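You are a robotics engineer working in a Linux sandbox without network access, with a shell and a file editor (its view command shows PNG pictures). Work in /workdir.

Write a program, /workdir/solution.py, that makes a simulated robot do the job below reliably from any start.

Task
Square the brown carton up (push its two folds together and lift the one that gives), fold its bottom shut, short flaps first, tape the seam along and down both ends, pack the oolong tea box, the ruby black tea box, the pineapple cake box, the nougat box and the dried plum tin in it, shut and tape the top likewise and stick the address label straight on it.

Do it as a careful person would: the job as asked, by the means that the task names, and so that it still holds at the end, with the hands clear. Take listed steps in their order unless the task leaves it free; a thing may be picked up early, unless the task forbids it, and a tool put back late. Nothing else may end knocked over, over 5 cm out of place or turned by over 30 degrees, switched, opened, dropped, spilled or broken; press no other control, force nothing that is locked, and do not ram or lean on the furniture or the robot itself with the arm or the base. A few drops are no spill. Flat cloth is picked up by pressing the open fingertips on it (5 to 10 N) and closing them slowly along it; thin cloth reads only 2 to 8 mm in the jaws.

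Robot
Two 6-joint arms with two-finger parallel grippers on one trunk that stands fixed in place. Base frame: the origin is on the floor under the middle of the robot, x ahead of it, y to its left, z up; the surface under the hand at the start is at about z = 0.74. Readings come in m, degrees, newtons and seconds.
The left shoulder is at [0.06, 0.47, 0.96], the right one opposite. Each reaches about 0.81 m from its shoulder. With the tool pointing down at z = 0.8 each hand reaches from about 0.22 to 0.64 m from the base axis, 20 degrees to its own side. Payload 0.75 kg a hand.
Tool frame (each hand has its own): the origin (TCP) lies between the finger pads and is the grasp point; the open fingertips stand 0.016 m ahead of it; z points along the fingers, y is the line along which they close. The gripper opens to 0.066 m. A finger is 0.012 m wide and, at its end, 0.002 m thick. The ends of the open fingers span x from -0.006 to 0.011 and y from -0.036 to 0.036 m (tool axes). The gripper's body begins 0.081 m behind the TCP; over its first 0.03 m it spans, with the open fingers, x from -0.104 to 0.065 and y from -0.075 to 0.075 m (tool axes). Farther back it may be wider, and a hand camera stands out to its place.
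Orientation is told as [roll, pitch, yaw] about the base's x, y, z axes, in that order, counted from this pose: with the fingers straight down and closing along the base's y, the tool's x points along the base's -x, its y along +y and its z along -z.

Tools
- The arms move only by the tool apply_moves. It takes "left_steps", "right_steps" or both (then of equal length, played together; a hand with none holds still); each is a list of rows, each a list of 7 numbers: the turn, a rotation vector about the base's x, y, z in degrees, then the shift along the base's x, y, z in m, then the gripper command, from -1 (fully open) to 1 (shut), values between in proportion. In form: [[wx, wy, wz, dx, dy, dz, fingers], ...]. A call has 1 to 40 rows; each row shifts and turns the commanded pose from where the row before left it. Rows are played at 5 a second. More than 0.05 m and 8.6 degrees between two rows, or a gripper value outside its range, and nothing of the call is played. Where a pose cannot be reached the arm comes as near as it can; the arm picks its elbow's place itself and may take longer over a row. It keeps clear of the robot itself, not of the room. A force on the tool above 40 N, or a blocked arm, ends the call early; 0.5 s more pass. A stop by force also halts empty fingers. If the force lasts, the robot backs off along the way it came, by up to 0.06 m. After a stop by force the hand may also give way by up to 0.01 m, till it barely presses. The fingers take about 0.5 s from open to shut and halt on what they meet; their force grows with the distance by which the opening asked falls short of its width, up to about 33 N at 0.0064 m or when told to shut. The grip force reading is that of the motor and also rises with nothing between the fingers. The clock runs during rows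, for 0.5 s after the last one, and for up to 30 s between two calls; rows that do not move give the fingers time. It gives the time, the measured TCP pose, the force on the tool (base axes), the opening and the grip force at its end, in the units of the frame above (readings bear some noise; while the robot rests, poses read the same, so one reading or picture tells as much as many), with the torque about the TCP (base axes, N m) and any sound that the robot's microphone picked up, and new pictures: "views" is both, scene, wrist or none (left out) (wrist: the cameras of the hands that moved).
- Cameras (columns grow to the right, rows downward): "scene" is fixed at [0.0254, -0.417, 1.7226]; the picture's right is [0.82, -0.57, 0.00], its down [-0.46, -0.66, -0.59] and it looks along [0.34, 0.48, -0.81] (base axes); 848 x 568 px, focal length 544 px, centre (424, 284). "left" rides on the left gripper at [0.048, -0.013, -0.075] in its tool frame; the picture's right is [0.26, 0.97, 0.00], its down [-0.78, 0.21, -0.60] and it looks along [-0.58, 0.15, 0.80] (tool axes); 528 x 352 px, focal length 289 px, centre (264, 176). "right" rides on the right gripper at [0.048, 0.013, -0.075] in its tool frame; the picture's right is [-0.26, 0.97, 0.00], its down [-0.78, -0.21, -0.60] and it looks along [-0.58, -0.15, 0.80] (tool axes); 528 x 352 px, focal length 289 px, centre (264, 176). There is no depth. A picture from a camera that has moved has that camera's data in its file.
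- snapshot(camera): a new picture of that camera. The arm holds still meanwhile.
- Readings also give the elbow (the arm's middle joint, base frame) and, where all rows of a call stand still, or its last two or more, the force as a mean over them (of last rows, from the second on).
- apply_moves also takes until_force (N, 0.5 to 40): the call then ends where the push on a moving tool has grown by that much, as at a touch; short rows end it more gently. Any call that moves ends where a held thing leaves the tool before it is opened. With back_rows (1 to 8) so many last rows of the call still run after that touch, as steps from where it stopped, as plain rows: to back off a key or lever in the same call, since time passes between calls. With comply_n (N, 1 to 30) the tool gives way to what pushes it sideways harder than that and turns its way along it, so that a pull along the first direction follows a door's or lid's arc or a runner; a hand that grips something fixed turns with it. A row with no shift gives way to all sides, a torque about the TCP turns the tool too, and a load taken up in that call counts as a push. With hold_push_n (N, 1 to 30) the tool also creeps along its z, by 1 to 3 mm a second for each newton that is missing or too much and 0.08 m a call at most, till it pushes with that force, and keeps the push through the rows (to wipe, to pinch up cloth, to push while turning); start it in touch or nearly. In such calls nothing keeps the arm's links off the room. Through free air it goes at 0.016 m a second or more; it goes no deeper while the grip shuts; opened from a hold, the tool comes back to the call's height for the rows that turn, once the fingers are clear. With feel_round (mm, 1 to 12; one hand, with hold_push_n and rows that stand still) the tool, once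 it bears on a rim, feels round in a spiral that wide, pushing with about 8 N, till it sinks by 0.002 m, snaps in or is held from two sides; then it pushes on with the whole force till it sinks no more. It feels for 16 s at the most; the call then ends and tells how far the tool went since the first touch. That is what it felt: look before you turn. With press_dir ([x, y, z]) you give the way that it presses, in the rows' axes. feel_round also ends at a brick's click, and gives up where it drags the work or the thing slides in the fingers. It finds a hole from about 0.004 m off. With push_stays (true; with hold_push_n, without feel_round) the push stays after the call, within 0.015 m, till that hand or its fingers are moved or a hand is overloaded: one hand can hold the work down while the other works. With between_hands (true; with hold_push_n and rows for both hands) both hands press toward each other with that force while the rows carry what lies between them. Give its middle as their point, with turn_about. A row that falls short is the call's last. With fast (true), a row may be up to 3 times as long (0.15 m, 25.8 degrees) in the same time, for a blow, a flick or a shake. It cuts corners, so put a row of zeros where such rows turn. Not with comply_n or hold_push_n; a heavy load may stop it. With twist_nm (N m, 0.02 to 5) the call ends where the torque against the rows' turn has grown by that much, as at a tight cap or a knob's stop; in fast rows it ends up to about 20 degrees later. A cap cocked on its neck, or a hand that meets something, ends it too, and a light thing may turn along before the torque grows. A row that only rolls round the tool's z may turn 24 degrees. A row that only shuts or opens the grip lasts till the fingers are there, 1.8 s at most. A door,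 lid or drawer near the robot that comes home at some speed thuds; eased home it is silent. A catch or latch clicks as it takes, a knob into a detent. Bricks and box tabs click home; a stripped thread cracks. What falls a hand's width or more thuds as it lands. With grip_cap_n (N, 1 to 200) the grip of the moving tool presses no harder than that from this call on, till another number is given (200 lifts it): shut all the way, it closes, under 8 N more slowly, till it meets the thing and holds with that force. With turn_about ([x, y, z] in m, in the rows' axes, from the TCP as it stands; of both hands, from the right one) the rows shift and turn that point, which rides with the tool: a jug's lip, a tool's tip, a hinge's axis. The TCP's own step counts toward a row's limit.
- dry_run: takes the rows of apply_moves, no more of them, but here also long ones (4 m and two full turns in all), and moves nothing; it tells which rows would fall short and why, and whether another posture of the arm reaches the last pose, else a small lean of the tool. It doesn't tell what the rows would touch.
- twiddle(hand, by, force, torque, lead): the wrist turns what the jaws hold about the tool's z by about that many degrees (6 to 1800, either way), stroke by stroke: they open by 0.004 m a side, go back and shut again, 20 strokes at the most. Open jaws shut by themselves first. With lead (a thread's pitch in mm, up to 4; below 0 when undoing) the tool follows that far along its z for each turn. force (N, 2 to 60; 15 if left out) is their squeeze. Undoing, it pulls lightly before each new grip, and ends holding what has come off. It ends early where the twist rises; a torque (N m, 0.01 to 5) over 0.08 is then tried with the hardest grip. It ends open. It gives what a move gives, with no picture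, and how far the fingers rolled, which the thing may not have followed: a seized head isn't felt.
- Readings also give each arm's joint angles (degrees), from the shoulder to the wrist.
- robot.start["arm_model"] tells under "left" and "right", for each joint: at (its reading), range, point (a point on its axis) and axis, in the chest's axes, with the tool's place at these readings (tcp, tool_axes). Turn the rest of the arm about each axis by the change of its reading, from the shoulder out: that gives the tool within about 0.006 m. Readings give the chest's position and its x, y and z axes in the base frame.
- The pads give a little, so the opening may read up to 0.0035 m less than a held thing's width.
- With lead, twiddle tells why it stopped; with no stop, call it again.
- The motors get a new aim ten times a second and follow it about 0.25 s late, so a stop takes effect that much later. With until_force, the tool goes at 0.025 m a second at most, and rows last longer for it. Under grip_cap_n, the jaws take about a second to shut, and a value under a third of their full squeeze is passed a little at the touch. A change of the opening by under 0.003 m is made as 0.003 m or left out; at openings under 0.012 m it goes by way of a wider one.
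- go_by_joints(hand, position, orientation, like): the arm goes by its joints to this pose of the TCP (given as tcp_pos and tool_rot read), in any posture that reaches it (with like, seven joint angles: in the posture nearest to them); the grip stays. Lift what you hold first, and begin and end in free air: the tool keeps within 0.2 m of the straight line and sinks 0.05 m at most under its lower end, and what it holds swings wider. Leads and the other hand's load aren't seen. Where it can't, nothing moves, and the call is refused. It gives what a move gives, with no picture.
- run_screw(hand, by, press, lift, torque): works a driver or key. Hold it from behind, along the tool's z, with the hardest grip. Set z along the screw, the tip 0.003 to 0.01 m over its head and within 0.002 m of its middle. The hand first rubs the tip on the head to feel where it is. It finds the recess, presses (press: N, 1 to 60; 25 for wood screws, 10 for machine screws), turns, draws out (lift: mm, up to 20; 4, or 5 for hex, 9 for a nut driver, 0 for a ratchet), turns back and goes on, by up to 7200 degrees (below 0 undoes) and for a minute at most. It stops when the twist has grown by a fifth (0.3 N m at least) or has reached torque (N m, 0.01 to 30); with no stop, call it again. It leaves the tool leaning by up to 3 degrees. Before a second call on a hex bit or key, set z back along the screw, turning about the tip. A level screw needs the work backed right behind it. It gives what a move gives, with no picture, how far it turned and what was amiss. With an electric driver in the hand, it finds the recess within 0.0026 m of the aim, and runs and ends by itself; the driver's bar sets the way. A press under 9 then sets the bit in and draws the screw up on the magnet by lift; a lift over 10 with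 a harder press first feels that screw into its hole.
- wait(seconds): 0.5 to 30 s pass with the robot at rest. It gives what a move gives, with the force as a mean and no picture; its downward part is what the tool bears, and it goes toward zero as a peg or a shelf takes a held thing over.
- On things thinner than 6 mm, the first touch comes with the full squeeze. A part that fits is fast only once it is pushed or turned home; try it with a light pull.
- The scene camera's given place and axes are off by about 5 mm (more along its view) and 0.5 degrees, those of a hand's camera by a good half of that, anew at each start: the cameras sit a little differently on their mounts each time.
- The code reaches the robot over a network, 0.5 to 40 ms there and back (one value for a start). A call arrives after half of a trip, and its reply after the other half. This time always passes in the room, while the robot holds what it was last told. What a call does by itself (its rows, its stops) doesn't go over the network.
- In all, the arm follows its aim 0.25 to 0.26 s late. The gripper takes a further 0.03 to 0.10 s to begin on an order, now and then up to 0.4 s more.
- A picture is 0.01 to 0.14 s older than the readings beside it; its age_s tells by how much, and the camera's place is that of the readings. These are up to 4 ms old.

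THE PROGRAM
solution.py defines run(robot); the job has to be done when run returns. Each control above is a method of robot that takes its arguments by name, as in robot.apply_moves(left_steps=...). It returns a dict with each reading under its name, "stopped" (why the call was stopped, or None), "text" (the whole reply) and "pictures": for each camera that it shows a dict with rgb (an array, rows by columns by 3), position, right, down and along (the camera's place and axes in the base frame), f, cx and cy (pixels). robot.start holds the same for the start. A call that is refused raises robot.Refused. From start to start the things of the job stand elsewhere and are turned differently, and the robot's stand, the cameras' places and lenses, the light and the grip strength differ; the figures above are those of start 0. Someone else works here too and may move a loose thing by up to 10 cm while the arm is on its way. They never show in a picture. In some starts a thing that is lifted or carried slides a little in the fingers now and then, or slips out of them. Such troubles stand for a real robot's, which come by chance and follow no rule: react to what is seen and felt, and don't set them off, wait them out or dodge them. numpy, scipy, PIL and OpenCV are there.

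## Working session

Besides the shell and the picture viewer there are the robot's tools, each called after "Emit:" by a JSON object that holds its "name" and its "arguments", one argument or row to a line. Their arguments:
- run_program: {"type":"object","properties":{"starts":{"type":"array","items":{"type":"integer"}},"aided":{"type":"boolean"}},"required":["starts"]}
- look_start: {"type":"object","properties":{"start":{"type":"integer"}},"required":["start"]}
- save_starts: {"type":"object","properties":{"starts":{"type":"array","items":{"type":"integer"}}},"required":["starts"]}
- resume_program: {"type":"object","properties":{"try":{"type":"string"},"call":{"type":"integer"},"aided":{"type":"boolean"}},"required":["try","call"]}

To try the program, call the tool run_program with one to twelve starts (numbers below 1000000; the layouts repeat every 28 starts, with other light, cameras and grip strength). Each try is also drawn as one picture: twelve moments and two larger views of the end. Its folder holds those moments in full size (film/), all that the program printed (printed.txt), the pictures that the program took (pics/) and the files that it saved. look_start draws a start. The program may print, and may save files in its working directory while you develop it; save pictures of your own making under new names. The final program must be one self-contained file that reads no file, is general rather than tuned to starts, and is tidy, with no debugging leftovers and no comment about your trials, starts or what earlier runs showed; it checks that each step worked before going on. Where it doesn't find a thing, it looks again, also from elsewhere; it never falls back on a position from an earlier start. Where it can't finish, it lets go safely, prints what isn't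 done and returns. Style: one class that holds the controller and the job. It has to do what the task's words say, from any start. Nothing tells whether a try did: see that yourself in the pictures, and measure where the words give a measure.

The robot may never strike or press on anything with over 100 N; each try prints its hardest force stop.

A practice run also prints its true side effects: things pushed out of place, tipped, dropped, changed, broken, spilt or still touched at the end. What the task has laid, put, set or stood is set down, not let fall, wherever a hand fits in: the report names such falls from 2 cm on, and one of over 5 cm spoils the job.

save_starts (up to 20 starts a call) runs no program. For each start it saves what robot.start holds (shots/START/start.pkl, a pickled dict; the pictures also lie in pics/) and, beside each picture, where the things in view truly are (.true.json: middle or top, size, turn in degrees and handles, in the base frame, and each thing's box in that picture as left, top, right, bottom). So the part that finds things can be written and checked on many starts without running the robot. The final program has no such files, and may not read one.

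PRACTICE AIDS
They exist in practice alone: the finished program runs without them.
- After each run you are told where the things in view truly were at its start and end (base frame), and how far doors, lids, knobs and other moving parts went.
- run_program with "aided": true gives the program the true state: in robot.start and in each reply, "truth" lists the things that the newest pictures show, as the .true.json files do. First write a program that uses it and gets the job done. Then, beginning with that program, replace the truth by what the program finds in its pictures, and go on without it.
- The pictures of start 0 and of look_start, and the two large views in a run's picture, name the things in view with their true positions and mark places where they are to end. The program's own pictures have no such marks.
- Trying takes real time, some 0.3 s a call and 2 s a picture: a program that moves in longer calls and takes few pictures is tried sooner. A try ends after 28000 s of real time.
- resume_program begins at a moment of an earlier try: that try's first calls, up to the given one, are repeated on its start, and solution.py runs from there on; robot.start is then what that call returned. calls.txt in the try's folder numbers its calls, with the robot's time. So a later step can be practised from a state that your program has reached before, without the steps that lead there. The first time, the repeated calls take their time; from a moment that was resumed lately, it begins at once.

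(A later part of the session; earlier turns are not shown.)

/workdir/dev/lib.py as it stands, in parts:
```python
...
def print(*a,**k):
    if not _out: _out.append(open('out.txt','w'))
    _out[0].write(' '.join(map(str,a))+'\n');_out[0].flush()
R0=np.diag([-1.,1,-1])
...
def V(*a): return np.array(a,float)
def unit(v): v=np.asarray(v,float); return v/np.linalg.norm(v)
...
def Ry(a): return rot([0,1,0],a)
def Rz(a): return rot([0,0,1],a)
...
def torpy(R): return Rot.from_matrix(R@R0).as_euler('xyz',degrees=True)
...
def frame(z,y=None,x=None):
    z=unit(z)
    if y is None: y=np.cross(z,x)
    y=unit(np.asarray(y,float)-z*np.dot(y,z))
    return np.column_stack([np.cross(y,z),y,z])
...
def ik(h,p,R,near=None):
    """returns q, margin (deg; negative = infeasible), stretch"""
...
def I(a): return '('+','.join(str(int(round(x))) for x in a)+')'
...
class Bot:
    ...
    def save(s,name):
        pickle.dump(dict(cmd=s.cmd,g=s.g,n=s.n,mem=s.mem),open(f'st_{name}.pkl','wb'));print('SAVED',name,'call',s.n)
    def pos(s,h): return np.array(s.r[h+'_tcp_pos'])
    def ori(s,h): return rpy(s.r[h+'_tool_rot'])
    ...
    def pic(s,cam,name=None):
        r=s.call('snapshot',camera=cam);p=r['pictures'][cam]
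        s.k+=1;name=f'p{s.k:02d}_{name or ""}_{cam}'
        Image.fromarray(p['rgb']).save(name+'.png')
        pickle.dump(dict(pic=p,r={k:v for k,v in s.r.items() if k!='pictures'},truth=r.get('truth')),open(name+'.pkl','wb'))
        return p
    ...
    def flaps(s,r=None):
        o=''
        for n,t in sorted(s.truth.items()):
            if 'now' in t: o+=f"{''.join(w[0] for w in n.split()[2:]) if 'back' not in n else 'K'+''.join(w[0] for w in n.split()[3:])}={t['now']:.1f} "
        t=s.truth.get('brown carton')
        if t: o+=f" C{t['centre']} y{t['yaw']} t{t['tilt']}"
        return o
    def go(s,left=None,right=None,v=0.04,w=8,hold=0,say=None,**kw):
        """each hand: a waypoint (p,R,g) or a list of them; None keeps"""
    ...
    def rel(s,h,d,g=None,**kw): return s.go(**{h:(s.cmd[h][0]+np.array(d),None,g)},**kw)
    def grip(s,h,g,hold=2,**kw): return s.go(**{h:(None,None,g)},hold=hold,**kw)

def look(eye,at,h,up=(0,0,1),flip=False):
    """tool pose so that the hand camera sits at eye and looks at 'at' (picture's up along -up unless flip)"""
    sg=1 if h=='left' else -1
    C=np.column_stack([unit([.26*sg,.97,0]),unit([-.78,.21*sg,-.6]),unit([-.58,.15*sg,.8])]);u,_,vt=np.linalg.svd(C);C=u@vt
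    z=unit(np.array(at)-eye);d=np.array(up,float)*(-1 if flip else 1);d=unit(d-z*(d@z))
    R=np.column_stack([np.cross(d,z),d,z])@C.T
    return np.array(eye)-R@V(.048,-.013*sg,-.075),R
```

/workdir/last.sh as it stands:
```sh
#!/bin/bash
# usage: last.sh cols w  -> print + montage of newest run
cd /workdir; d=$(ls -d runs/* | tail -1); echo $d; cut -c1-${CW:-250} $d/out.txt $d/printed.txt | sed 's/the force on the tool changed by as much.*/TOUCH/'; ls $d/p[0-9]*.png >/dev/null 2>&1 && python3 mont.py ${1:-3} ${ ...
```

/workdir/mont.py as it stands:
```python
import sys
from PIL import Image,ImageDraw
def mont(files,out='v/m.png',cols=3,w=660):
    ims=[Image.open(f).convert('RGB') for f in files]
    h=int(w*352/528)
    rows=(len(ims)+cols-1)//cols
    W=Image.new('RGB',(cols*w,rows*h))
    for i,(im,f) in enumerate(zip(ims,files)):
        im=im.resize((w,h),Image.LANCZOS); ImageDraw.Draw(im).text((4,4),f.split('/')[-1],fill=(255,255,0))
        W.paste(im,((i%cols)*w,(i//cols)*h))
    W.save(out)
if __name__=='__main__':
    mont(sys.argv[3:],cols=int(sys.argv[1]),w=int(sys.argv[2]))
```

View /workdir/v/m.png

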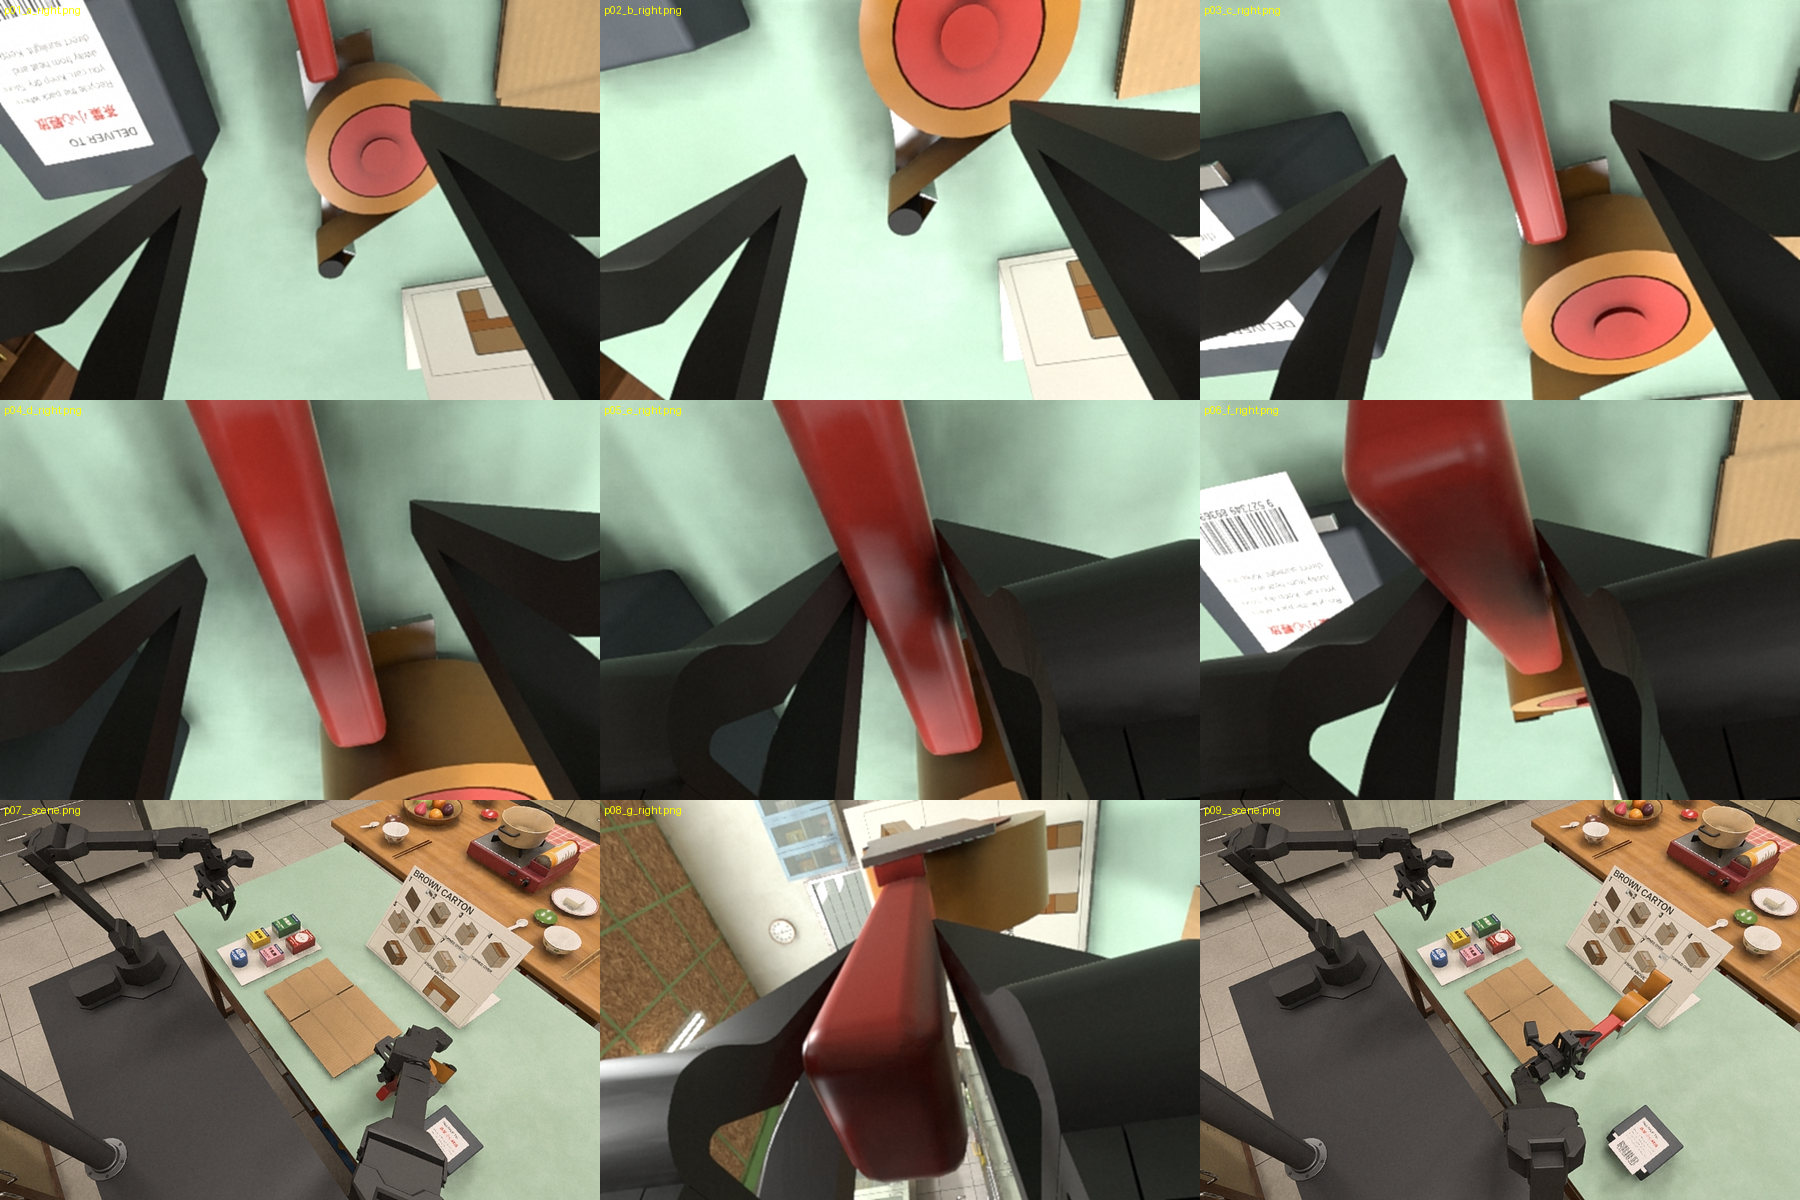

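```bash
cd /workdir; cat > solution.py <<'E'
import sys; sys.path.insert(0,'/workdir/dev')
from lib import *
def run(robot):
    b=Bot(robot)
    N=V(0.63,-0.225,0.769)
    k=0
    for eye,at,up in (([.60,-.225,.93],[.58,-.225,.77],(1,0,0)),([.63,-.215,.90],[.60,-.215,.77],(1,0,0)),([.56,-.15,.89],[.60,-.22,.77],(1,0,0)),([.57,-.32,.88],[.60,-.22,.77],(1,0,0)),([.44,-.23,.97],[.44,-.23,.77],(1,0,0))):
        p,R=look(V(*eye),V(*at),'right',up)
        print(p,torpy(R),ik('right',p,R))
        b.go(right=(p,R),hold=1);b.pic('right')
E
```

```text
(no output)
```

Emit:
{"name": "run_program", "arguments": {
  "starts": [0],
  "aided": true
}}

```text
start 0: the program ran to its end; ended at 10 s after 10 calls; force stops 0; side effects: none; picture: runs/016_start0/film.png
truly, at the start (base frame, m): brown carton middle [0.47, 0.155, 0.742], turned -90.0 degrees; oolong tea box middle [0.555, 0.452, 0.766], turned -92.0 degrees; brown carton inside top [0.425, 0.155, 0.818], turned -90.0 degrees; ruby black tea box middle [0.551, 0.358, 0.766], turned -92.0 degrees; pineapple cake box middle [0.442, 0.456, 0.764], turned -92.0 degrees; nougat box middle [0.438, 0.362, 0.764], turned -92.0 degrees; dried plum tin middle [0.343, 0.413, 0.766], turned -92.0 degrees; address label middle [0.419, -0.387, 0.815], turned -91.0 degrees; label feeder middle [0.445, -0.388, 0.777], turned -91.0 degrees; white parts board middle [0.455, 0.409, 0.743], turned -92.0 degrees; brown carton left bottom flap middle [0.385, 0.19, 0.748], turned to 0.0 degrees (shut 90.0, open 0.0); brown carton front bottom flap middle [0.381, 0.155, 0.742], turned to 0.0 degrees (shut 90.0, open 0.0); brown carton left wall middle [0.47, 0.19, 0.748], turned to 2.0 degrees (shut 90.0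, open 0.0); red tape gun middle [0.492, -0.218, 0.769], turned 3.0 degrees; brown carton left top flap middle [0.555, 0.19, 0.748], turned to 0.0 degrees (shut 90.0, open 0.0); brown carton front top flap middle [0.559, 0.155, 0.742], turned to 0.0 degrees (shut 90.0, open 0.0)
truly, at the end (base frame, m): brown carton middle [0.47, 0.155, 0.742], turned -90.0 degrees; oolong tea box middle [0.555, 0.452, 0.766], turned -92.0 degrees; brown carton inside top [0.425, 0.155, 0.818], turned -90.0 degrees; ruby black tea box middle [0.551, 0.358, 0.766], turned -92.0 degrees; pineapple cake box middle [0.442, 0.456, 0.764], turned -92.0 degrees; nougat box middle [0.438, 0.362, 0.764], turned -92.0 degrees; dried plum tin middle [0.343, 0.413, 0.766], turned -92.0 degrees; address label middle [0.419, -0.387, 0.815], turned -91.0 degrees; label feeder middle [0.445, -0.388, 0.777], turned -91.0 degrees; red tape gun middle [0.492, -0.218, 0.769], turned 3.0 degrees; white parts board middle [0.455, 0.409, 0.743], turned -92.0 degrees; brown carton left bottom flap middle [0.385, 0.19, 0.748], turned to 0.0 degrees (shut 90.0, open 0.0); brown carton right bottom flap middle [0.385, -0.03, 0.744], turned to -0.0 degrees (shut 90.0, open 0.0); brown carton front bottom flap middle [0.381, 0.155, 0.742], turned to 0.0 degrees (shut 90.0, open 0.0); brown carton left wall middle [0.47, 0.19, 0.748], turned to 2.0 degrees (shut 90.0, open 0.0); brown carton back bottom flap middle [0.381, 0.005, 0.751], turned to 0.0 degrees (shut 90.0, open 0.0)
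truly, parts that move: brown carton left bottom flap turns from 90 (shut) to 0 (open) degrees: 0 at the start, 0 to 0 on the way, 0 at the end; brown carton front bottom flap turns from 90 (shut) to 0 (open) degrees: 0 at the start, 0 to 0 on the way, 0 at the end; brown carton left wall turns from 90 (shut) to 0 (open) degrees: 2 at the start, 2 to 2 on the way, 2 at the end; brown carton left top flap turns from 90 (shut) to 0 (open) degrees: 0 at the start, 0 to 0 on the way, 0 at the end; brown carton front top flap turns from 90 (shut) to 0 (open) degrees: 0 at the start, 0 to 0 on the way, 0 at the end; brown carton back top flap turns from 90 (shut) to 0 (open) degrees: 0 at the start, 0 to 0 on the way, 0 at the end; brown carton back wall turns from 90 (shut) to 0 (open) degrees: 178 at the start, 178 to 178 on the way, 178 at the end; brown carton right wall turns from 90 (shut) to 0 (open) degrees: 2 at the start, 2 to 2 on the way, 2 at the end
```

```bash
cd /workdir; ./last.sh 2 900
```

```text
runs/016_start0
[ 0.5839 -0.2254  0.8415] [13.7769 42.0439 20.3064] (array([ 20.3085,  76.5134,  11.5181,  18.8277, 132.4398,  12.9592]), np.float64(-6.513408875279779), np.float64(0.7066737280201331))
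  !! IK right [ 0.5276 -0.2991  0.8999] [ 7. 30. 12.] [ 16.  64.  19.  11. 126.  10.] 0.604
[1] 2s None r:(528,-300,897) e(-56,-74,56) r(-2,-13,-4) F(-9,-3,-1) w66  right hand out of reach, approached as far as the arm can: row 8 (row 8: joint 5 at its end (1 is at the shoulder); short by 0.034 m and 4.0 degrees)
[ 0.6049 -0.2154  0.8136] [16.7888 47.5115 22.4305] (array([ 20.0937,  79.9162,  11.5181,  21.3583, 134.4881,  13.6907]), np.float64(-9.916229066131152), np.float64(0.7427501069499679))
  !! IK right [ 0.6049 -0.2154  0.8136] [17. 48. 22.] [ 20.  80.  12.  21. 134.  14.] 0.743
[3] 3s None r:(527,-299,893) e(-78,-84,79) r(-2,-18,-4) F(4,2,1) w66  right hand out of reach, approached as far as the arm can: row 1 (row 1: joint 5 at its end (1 is at the shoulder); short by 0.036 m and 6.0 degrees)
[ 0.5801 -0.1945  0.8144] [-26.9421  25.1334   3.2046] (array([ 32.0753,  77.2992,  11.5181, -15.0537, 124.5328,  17.9135]), np.float64(-7.2992089091858645), np.float64(0.6971138843291202))
  !! IK right [ 0.6008 -0.2119  0.8137] [ 8. 45. 17.] [ 22.  79.  12.  15. 133.  14.] 0.735
[ 0.5829 -0.2604  0.8139] [47.4283  7.6232 28.2345] (array([  8.2763,  79.7216,  11.5181,  44.3125, 108.7318,  -9.4107]), np.float64(-9.721559109156132), np.float64(0.6148261194144501))
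  !! IK right [ 0.5804 -0.2011  0.8144] [-19.  25.   7.] [ 30.  76.  12.  -9. 122.  16.] 0.685
[ 0.435  -0.2304  0.8801] [10.7528 35.3198 18.4128] (array([ 25.9003,  47.0831,  58.3886,  15.7832, 107.7862,  11.2548]), np.float64(18.213769327512026), np.float64(0.5555234454705686))
  !! IK right [ 0.5583 -0.2554  0.8249] [42. 13. 28.] [ 11.  70.  27.  38. 105. -10.] 0.6
```

View /workdir/v/m.png

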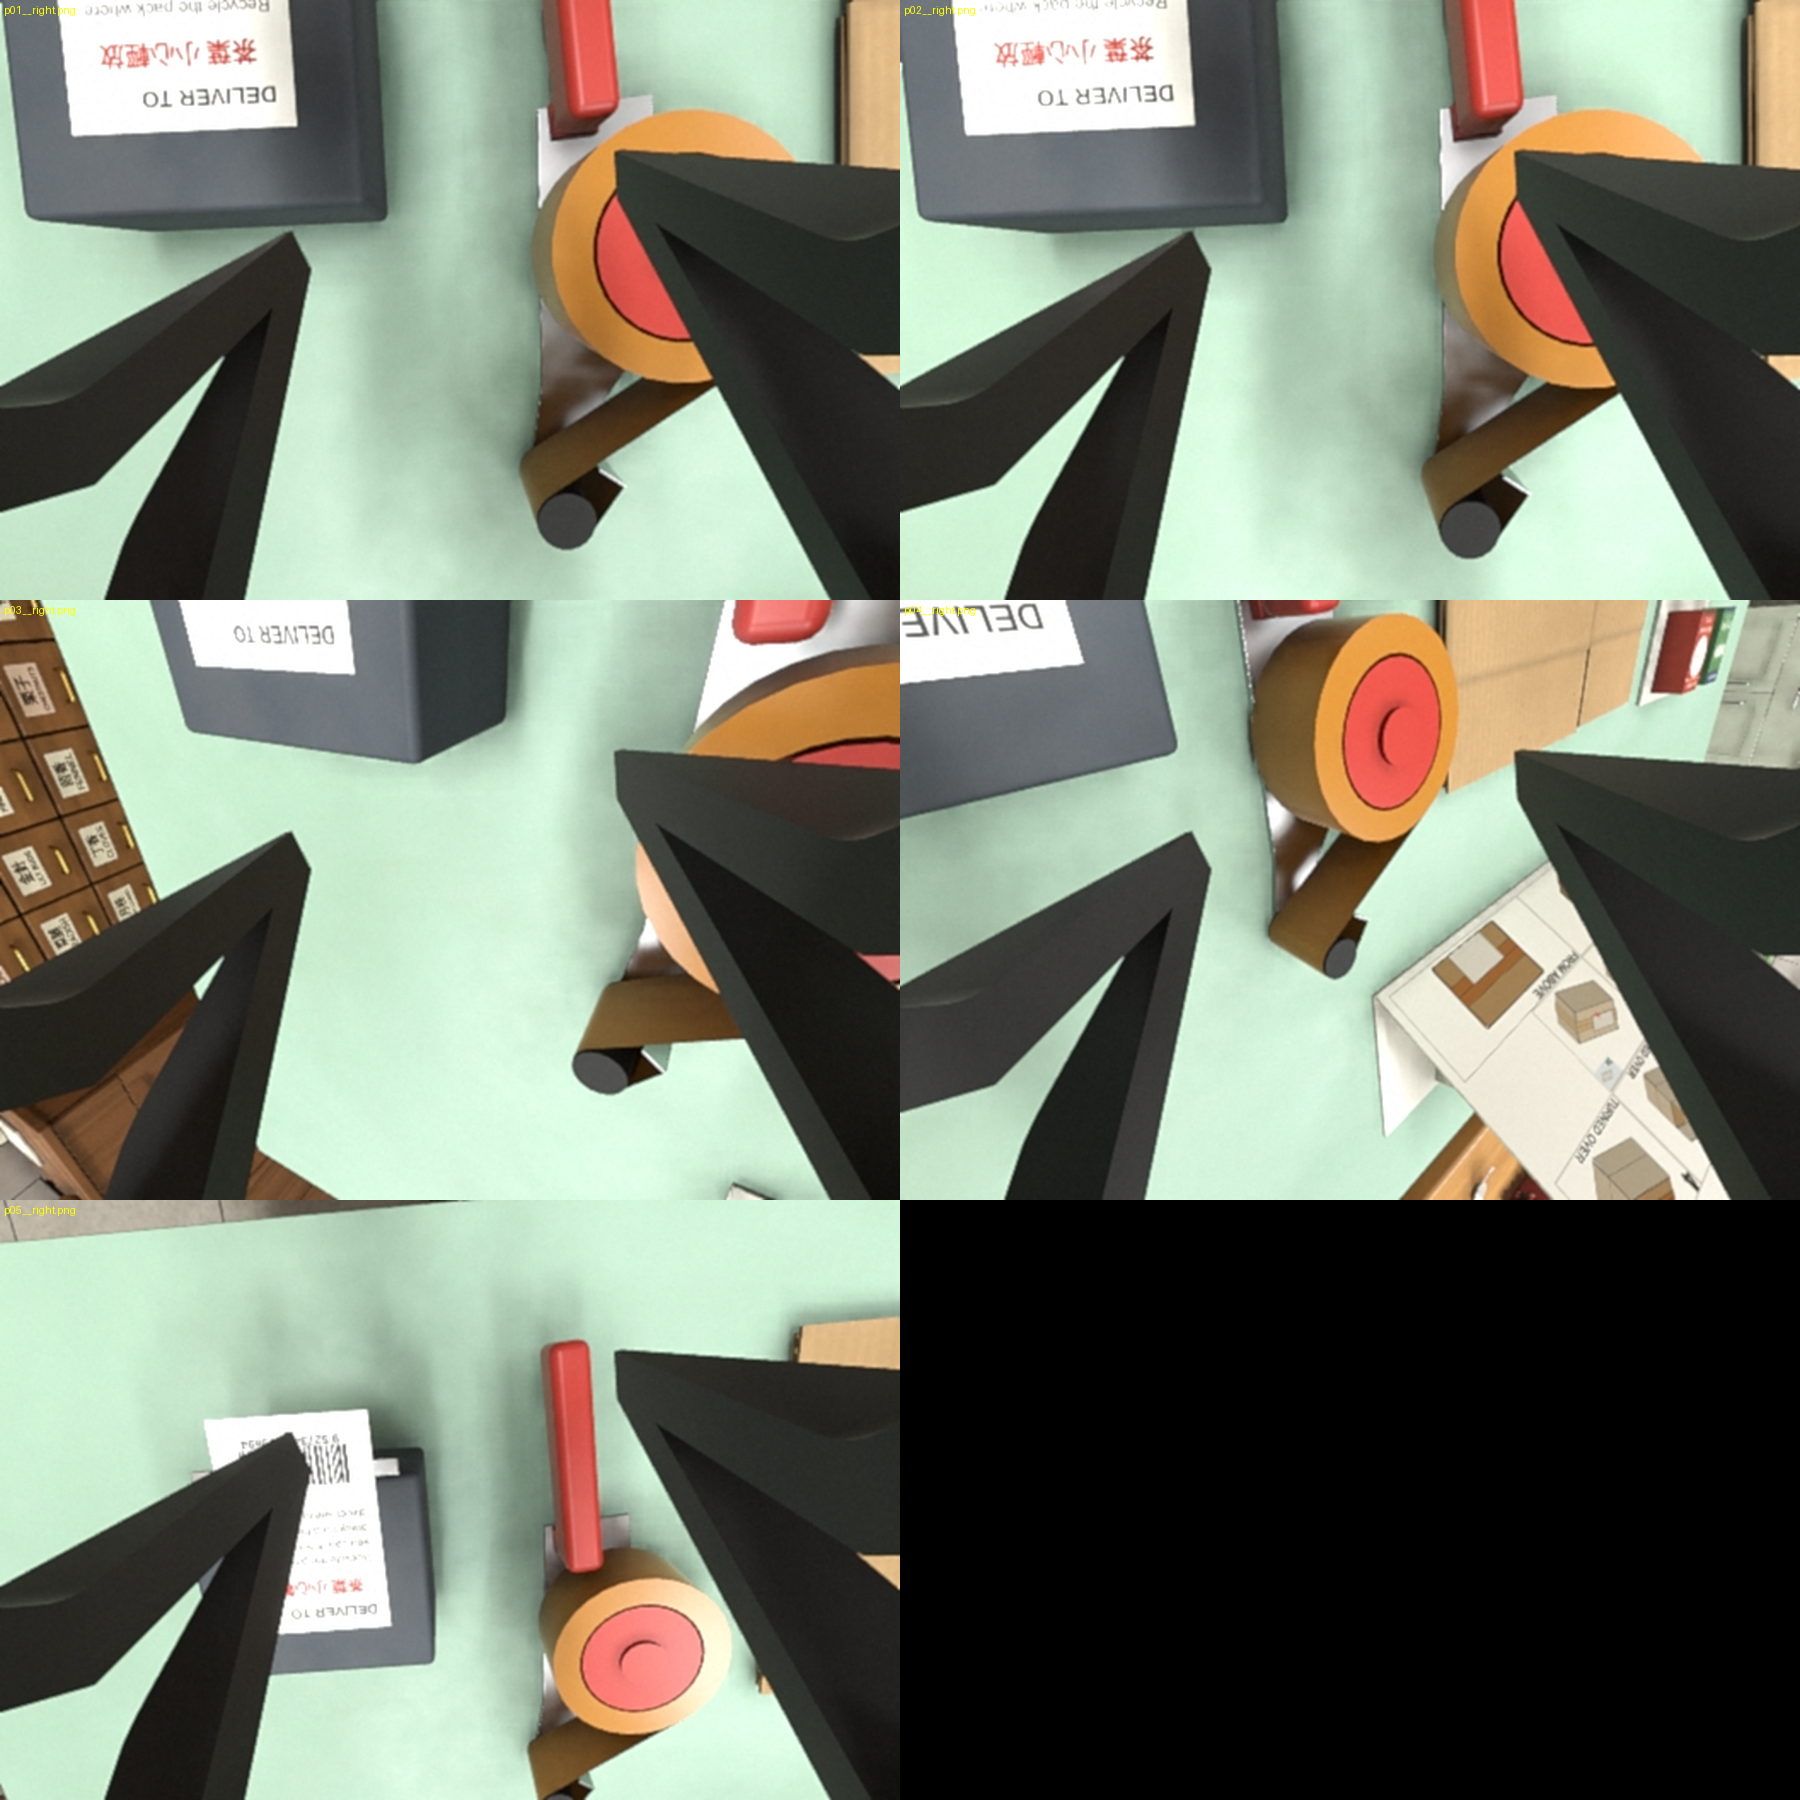

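```bash
cd /workdir; cat > dev/rect.py <<'E'
import numpy as np, cv2, pickle
from PIL import Image
def proj(p,X):
    d=np.asarray(X,float)-np.array(p['position']);z=d@np.array(p['along'])
    return np.stack([p['cx']+p['f']*(d@np.array(p['right']))/z,p['cy']+p['f']*(d@np.array(p['down']))/z],-1)
def back(p,u,v,z):
    d=np.array(p['along'])+(u-p['cx'])/p['f']*np.array(p['right'])+(v-p['cy'])/p['f']*np.array(p['down']);o=np.array(p['position'])
    return o+d*(z-o[2])/d[2]
def rect(p,x0,x1,y0,y1,z,res=0.0002,grid=0.01):
    xs=np.arange(x1,x0,-res);ys=np.arange(y1,y0,-res)
    X=np.stack(np.broadcast_arrays(xs[:,None],ys[None,:],z),-1);uv=proj(p,X).astype(np.float32)
    im=cv2.remap(p['rgb'],uv[...,0],uv[...,1],cv2.INTER_CUBIC)
    if grid:
        for x in np.arange(np.ceil(x0/grid)*grid,x1,grid):
            r=int((x1-x)/res);im[min(r,len(im)-1),::4]=(0,0,255);cv2.putText(im,f'{x*1000:.0f}',(2,r),0,.4,(0,0,255))
        for y in np.arange(np.ceil(y0/grid)*grid,y1,grid):
            c=int((y1-y)/res);im[::4,min(c,im.shape[1]-1)]=(0,0,255);cv2.putText(im,f'{y*1000:.0f}',(c,12),0,.4,(0,0,255))
    return im
E
python3 - <<'E'
import sys;sys.path.insert(0,'dev')
from rect import *
ims=[]
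for f,box in (('p01__right',(.45,.67,-.28,-.14)),('p03__right',(.45,.67,-.28,-.14)),('p05__right',(.45,.67,-.28,-.14))):
    p=pickle.load(open(f'runs/016_start0/{f}.pkl','rb'))['pic']
    ims.append(rect(p,*box,0.796,0.00022))
Image.fromarray(np.hstack(ims)).save('v/a.png')
E
```

```text
(no output)
```

View /workdir/v/a.png

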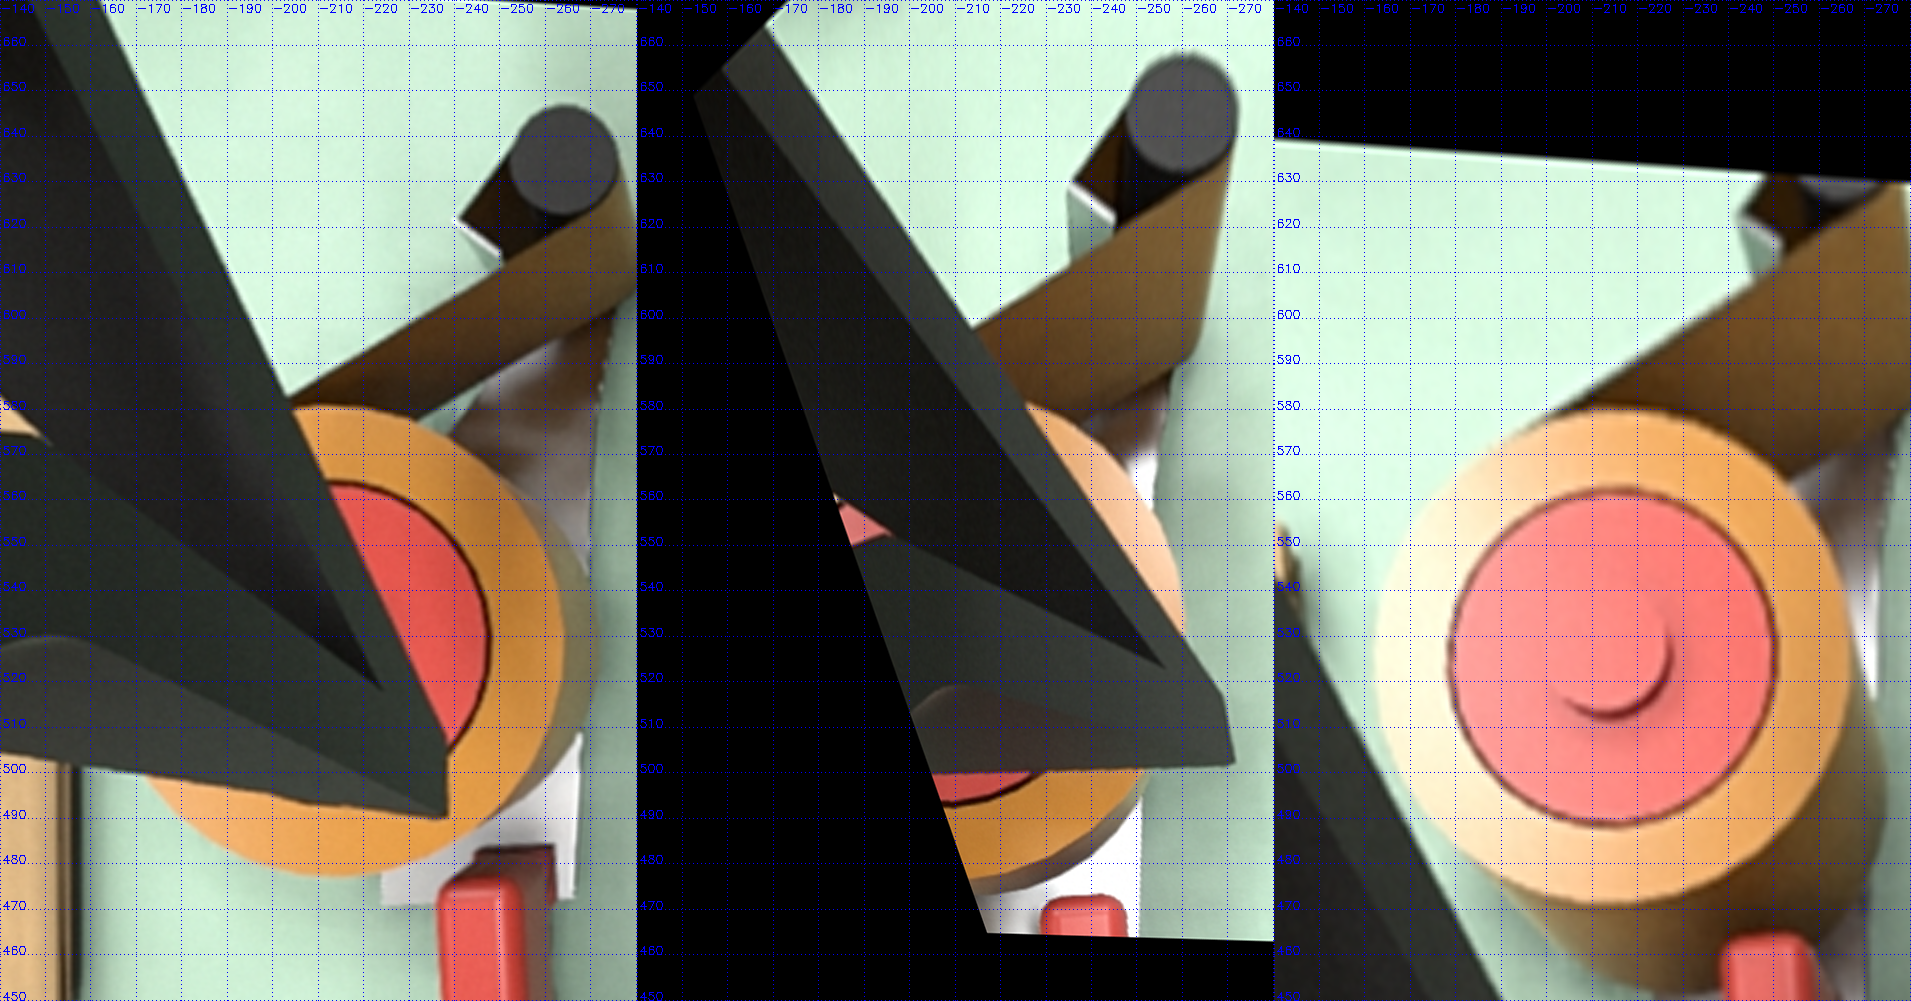

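```bash
cd /workdir; cat >> dev/lib.py <<'E'
Z=V(0,0,1)
GUN='red tape gun'
def gunframe(s,phi):
    s=unit(s);c,n=np.cos(np.radians(phi)),np.sin(np.radians(phi))
    return np.column_stack([-c*s-n*Z,-n*s+c*Z,np.cross(Z,s)])
def guntool(P,G,beta=30,hd=(-.2345,.0325,0)):
    b=np.radians(beta)
    return np.array(P)+G@np.array(hd),frame(G@V(np.cos(b),0,-np.sin(b)),y=G[:,1])
def gunin(b,h='right'):
    """gun centre and handle in the tool frame"""
    t=b.truth.get(GUN)
    if not t: return 'gun not seen'
    R=b.ori(h);p=b.pos(h);c=R.T@(V(*t['centre'])-p);hd=R.T@(V(*t['handles'][0])-p);d=c-hd
    return f"gun h{I(hd*1000)} c{I(c*1000)} beta={np.degrees(np.arctan2(-d[0],d[2])):.1f} pitch={np.degrees(np.arcsin(d[1]/np.linalg.norm(d)))-11:.1f} tilt {t['tilt']} yaw {t['yaw']}"
E
cat > solution.py <<'E'
import sys; sys.path.insert(0,'/workdir/dev')
from lib import *
def run(robot):
    b=Bot(robot)
    t=b.truth[GUN];hd=V(*t['handles'][0]);R=Rz(t['yaw'])@Ry(-60)@R0
    hd=hd+V(0.01,0,0)
    b.go(right=(hd+V(-0.03,0,0.08),R),left=([.42,.2,.85],R0,1))
    b.go(right=(hd+V(0,0,-0.003),R),v=0.015,say='down');b.pic('right','d')
    b.grip('right',1,say='grip');b.pic('right','e');print(gunin(b));b.save('grip')
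    b.go(right=(hd+V(0,0,0.15),R),v=0.015,hold=3,say='lift');b.pic('right','f');b.pic('scene');print(gunin(b))
    b.save('lift')
    p,R=guntool([.45,.08,.85],gunframe([0,-1,0],45),30,(-.2245,.0325,0))
    b.go(right=(p,R),hold=3,say='upright');b.pic('right','g');b.pic('scene');print(gunin(b))
    b.go(left=([.42,.2,.78],));b.go(left=([.42,.2,.74],),v=0.005,until_force=8,say='hold')
    b.save('upright')
    b.rel('right',[0,0,-.06],v=0.02,say='near')
    b.rel('right',[0,0,-.05],v=0.005,until_force=4,say='touch');b.pic('scene');print(gunin(b));b.save('touch')
    b.rel('right',[0,0,-.005],v=0.005,say='press')
    for i in range(5):
        b.rel('right',[0,-.03,0],v=0.005,say='roll');b.pic('scene' if i%2==0 else 'right');print(gunin(b),b.flaps()[-40:])
    b.save('rolled')
E
```

```text
(no output)
```

Emit:
{"name": "run_program", "arguments": {
  "starts": [0],
  "aided": true
}}

```text
start 0: the program ran to its end; ended at 29 s after 27 calls; force stops 0; side effects: parcel gun is still touched; picture: runs/017_start0/film.png
truly, at the start (base frame, m): brown carton middle [0.47, 0.155, 0.742], turned -90.0 degrees; oolong tea box middle [0.555, 0.452, 0.766], turned -92.0 degrees; brown carton inside top [0.425, 0.155, 0.818], turned -90.0 degrees; ruby black tea box middle [0.551, 0.358, 0.766], turned -92.0 degrees; pineapple cake box middle [0.442, 0.456, 0.764], turned -92.0 degrees; nougat box middle [0.438, 0.362, 0.764], turned -92.0 degrees; dried plum tin middle [0.343, 0.413, 0.766], turned -92.0 degrees; address label middle [0.419, -0.387, 0.815], turned -91.0 degrees; label feeder middle [0.445, -0.388, 0.777], turned -91.0 degrees; white parts board middle [0.455, 0.409, 0.743], turned -92.0 degrees; brown carton left bottom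 flap middle [0.385, 0.19, 0.748], turned to 0.0 degrees (shut 90.0, open 0.0); brown carton front bottom flap middle [0.381, 0.155, 0.742], turned to 0.0 degrees (shut 90.0, open 0.0); brown carton left wall middle [0.47, 0.19, 0.748], turned to 2.0 degrees (shut 90.0, open 0.0); red tape gun middle [0.492, -0.218, 0.769], turned 3.0 degrees; brown carton left top flap middle [0.555, 0.19, 0.748], turned to 0.0 degrees (shut 90.0, open 0.0); brown carton front top flap middle [0.559, 0.155, 0.742], turned to 0.0 degrees (shut 90.0, open 0.0)
truly, at the end (base frame, m): brown carton middle [0.47, 0.195, 0.742], turned -93.0 degrees; oolong tea box middle [0.555, 0.452, 0.766], turned -92.0 degrees; brown carton inside top [0.426, 0.197, 0.818], turned -93.0 degrees; ruby black tea box middle [0.551, 0.358, 0.766], turned -92.0 degrees; pineapple cake box middle [0.442, 0.456, 0.764], turned -92.0 degrees; nougat box middle [0.438, 0.362, 0.764], turned -92.0 degrees; dried plum tin middle [0.343, 0.413, 0.766], turned -92.0 degrees; brown carton front bottom flap middle [0.381, 0.2, 0.742], turned to 0.0 degrees (shut 90.0, open 0.0); brown carton left bottom flap middle [0.387, 0.234, 0.748], turned to 0.4 degrees (shut 90.0, open 0.0); brown carton left wall middle [0.472, 0.23, 0.748], turned to 2.0 degrees (shut 90.0, open 0.0); red tape gun middle [0.413, -0.145, 0.878], turned 129.0 degrees; brown carton front top flap middle [0.559, 0.19, 0.742], turned to 0.0 degrees (shut 90.0, open 0.0); brown carton left top flap middle [0.557, 0.225, 0.748], turned to 0.0 degrees (shut 90.0, open 0.0); brown carton back bottom flap middle [0.374, 0.05, 0.751], turned to 0.5 degrees (shut 90.0, open 0.0); brown carton back wall middle [0.462, 0.045, 0.751], turned to 178.0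 degrees (shut 90.0, open 0.0); brown carton back top flap middle [0.551, 0.04, 0.751], turned to 0.0 degrees (shut 90.0, open 0.0)
truly, parts that move: brown carton left bottom flap turns from 90 (shut) to 0 (open) degrees: 0 at the start, 0 to 0.4 on the way, 0.4 at the end; brown carton front bottom flap turns from 90 (shut) to 0 (open) degrees: 0 at the start, 0 to 0 on the way, 0 at the end; brown carton left wall turns from 90 (shut) to 0 (open) degrees: 2 at the start, 2 to 2 on the way, 2 at the end; brown carton left top flap turns from 90 (shut) to 0 (open) degrees: 0 at the start, 0 to 0 on the way, 0 at the end; brown carton front top flap turns from 90 (shut) to 0 (open) degrees: 0 at the start, 0 to 0 on the way, 0 at the end; brown carton back bottom flap turns from 90 (shut) to 0 (open) degrees: 0 at the start, 0 to 0.5 on the way, 0.5 at the end; brown carton back wall turns from 90 (shut) to 0 (open) degrees: 178 at the start, 178 to 178 on the way, 178 at the end; brown carton right bottom flap turns from 90 (shut) to 0 (open) degrees: -0.1 at the start, -0.1 to -0.1 on the way, -0.1 at the end
```

```bash
cd /workdir; ./last.sh 3 600
```

```text
runs/017_start0
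[2] 4s down r:(406,-242,768) e(-4,-1,2) r(-1,0,0) F(-1,-1,4) w66  
[4] 6s grip r:(407,-240,768) e(-3,1,1) r(0,0,0) F(-2,0,2) w22  
gun h(2,-13,-6) c(-44,3,75) beta=29.8 pitch=-0.8 tilt 0 yaw 3.0
SAVED grip call 5
[6] 9s lift r:(406,-246,905) e(-4,-5,-14) r(-2,1,0) F(-1,0,-7) w22  
gun h(-7,-12,-3) c(5,3,90) beta=-7.2 pitch=-2.0 tilt 39 yaw -1.0
SAVED lift call 8
  !! IK right [ 0.45   -0.0558  1.0317] [49. 21. 22.] [ 31.  54.  24.  54. 104.  32.] 0.602
[9] 13s upright r:(452,-59,1022) e(2,-3,-10) r(-2,0,-1) F(-9,-6,-6) w22  
gun h(0,3,-15) c(-5,16,79) beta=2.8 pitch=-2.9 tilt 108 yaw 127.0
[13] 16s hold l:(422,199,767) e(2,-1,0) r(0,0,0) F(-1,-1,3) w0  stopped in row 6 (left hand): TOUCH
SAVED upright call 13
[14] 17s near r:(450,-62,939) e(0,-6,-32) r(-4,2,-1) F(10,5,-4) w22  
[15] 19s touch r:(450,-60,927) e(0,-4,-5) r(-2,0,-1) F(1,1,0) w22  stopped in row 8 (right hand): TOUCH
gun h(-3,3,-15) c(-4,24,78) beta=0.5 pitch=1.5 tilt 111 yaw 127.0
SAVED touch call 16
[17] 20s press r:(449,-60,923) e(-1,-4,-4) r(-2,1,-1) F(7,4,2) w22  
[18] 22s roll r:(448,-88,917) e(-2,-2,-10) r(-2,1,-1) F(9,4,0) w22  
gun h(-4,2,-14) c(-1,26,78) beta=-1.8 pitch=3.2 tilt 113 yaw 129.0 bf=-0.1  C[0.47, 0.195, 0.742] y-93.0 t0
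[20] 24s roll r:(450,-116,917) e(0,0,-10) r(-2,1,-1) F(7,5,-1) w22  
gun h(-3,2,-14) c(-1,26,79) beta=-1.5 pitch=3.7 tilt 113 yaw 129.0 bf=-0.1  C[0.47, 0.195, 0.742] y-93.0 t0
[22] 26s roll r:(450,-147,917) e(0,-1,-10) r(-2,1,-1) F(7,3,-1) w22  
gun h(-4,3,-14) c(-2,26,78) beta=-1.3 pitch=3.5 tilt 113 yaw 129.0  rw=2.0  C[0.47, 0.195, 0.742] y-93.0 t0
[24] 28s roll r:(450,-178,917) e(0,-2,-10) r(-2,1,-1) F(7,3,-2) w22  
gun h(-4,2,-13) c(-2,26,79) beta=-1.2 pitch=3.5 tilt 113 yaw 128.0  rw=2.0  C[0.47, 0.195, 0.743] y-93.0 t0
[26] 29s roll r:(450,-211,913) e(0,-5,-14) r(-2,1,-1) F(7,1,-6) w22  
gun h(-4,3,-13) c(-3,24,80) beta=-0.9 pitch=1.9 tilt 113 yaw 129.0  rw=2.0  C[0.47, 0.195, 0.742] y-93.0 t0
SAVED rolled call 27
```

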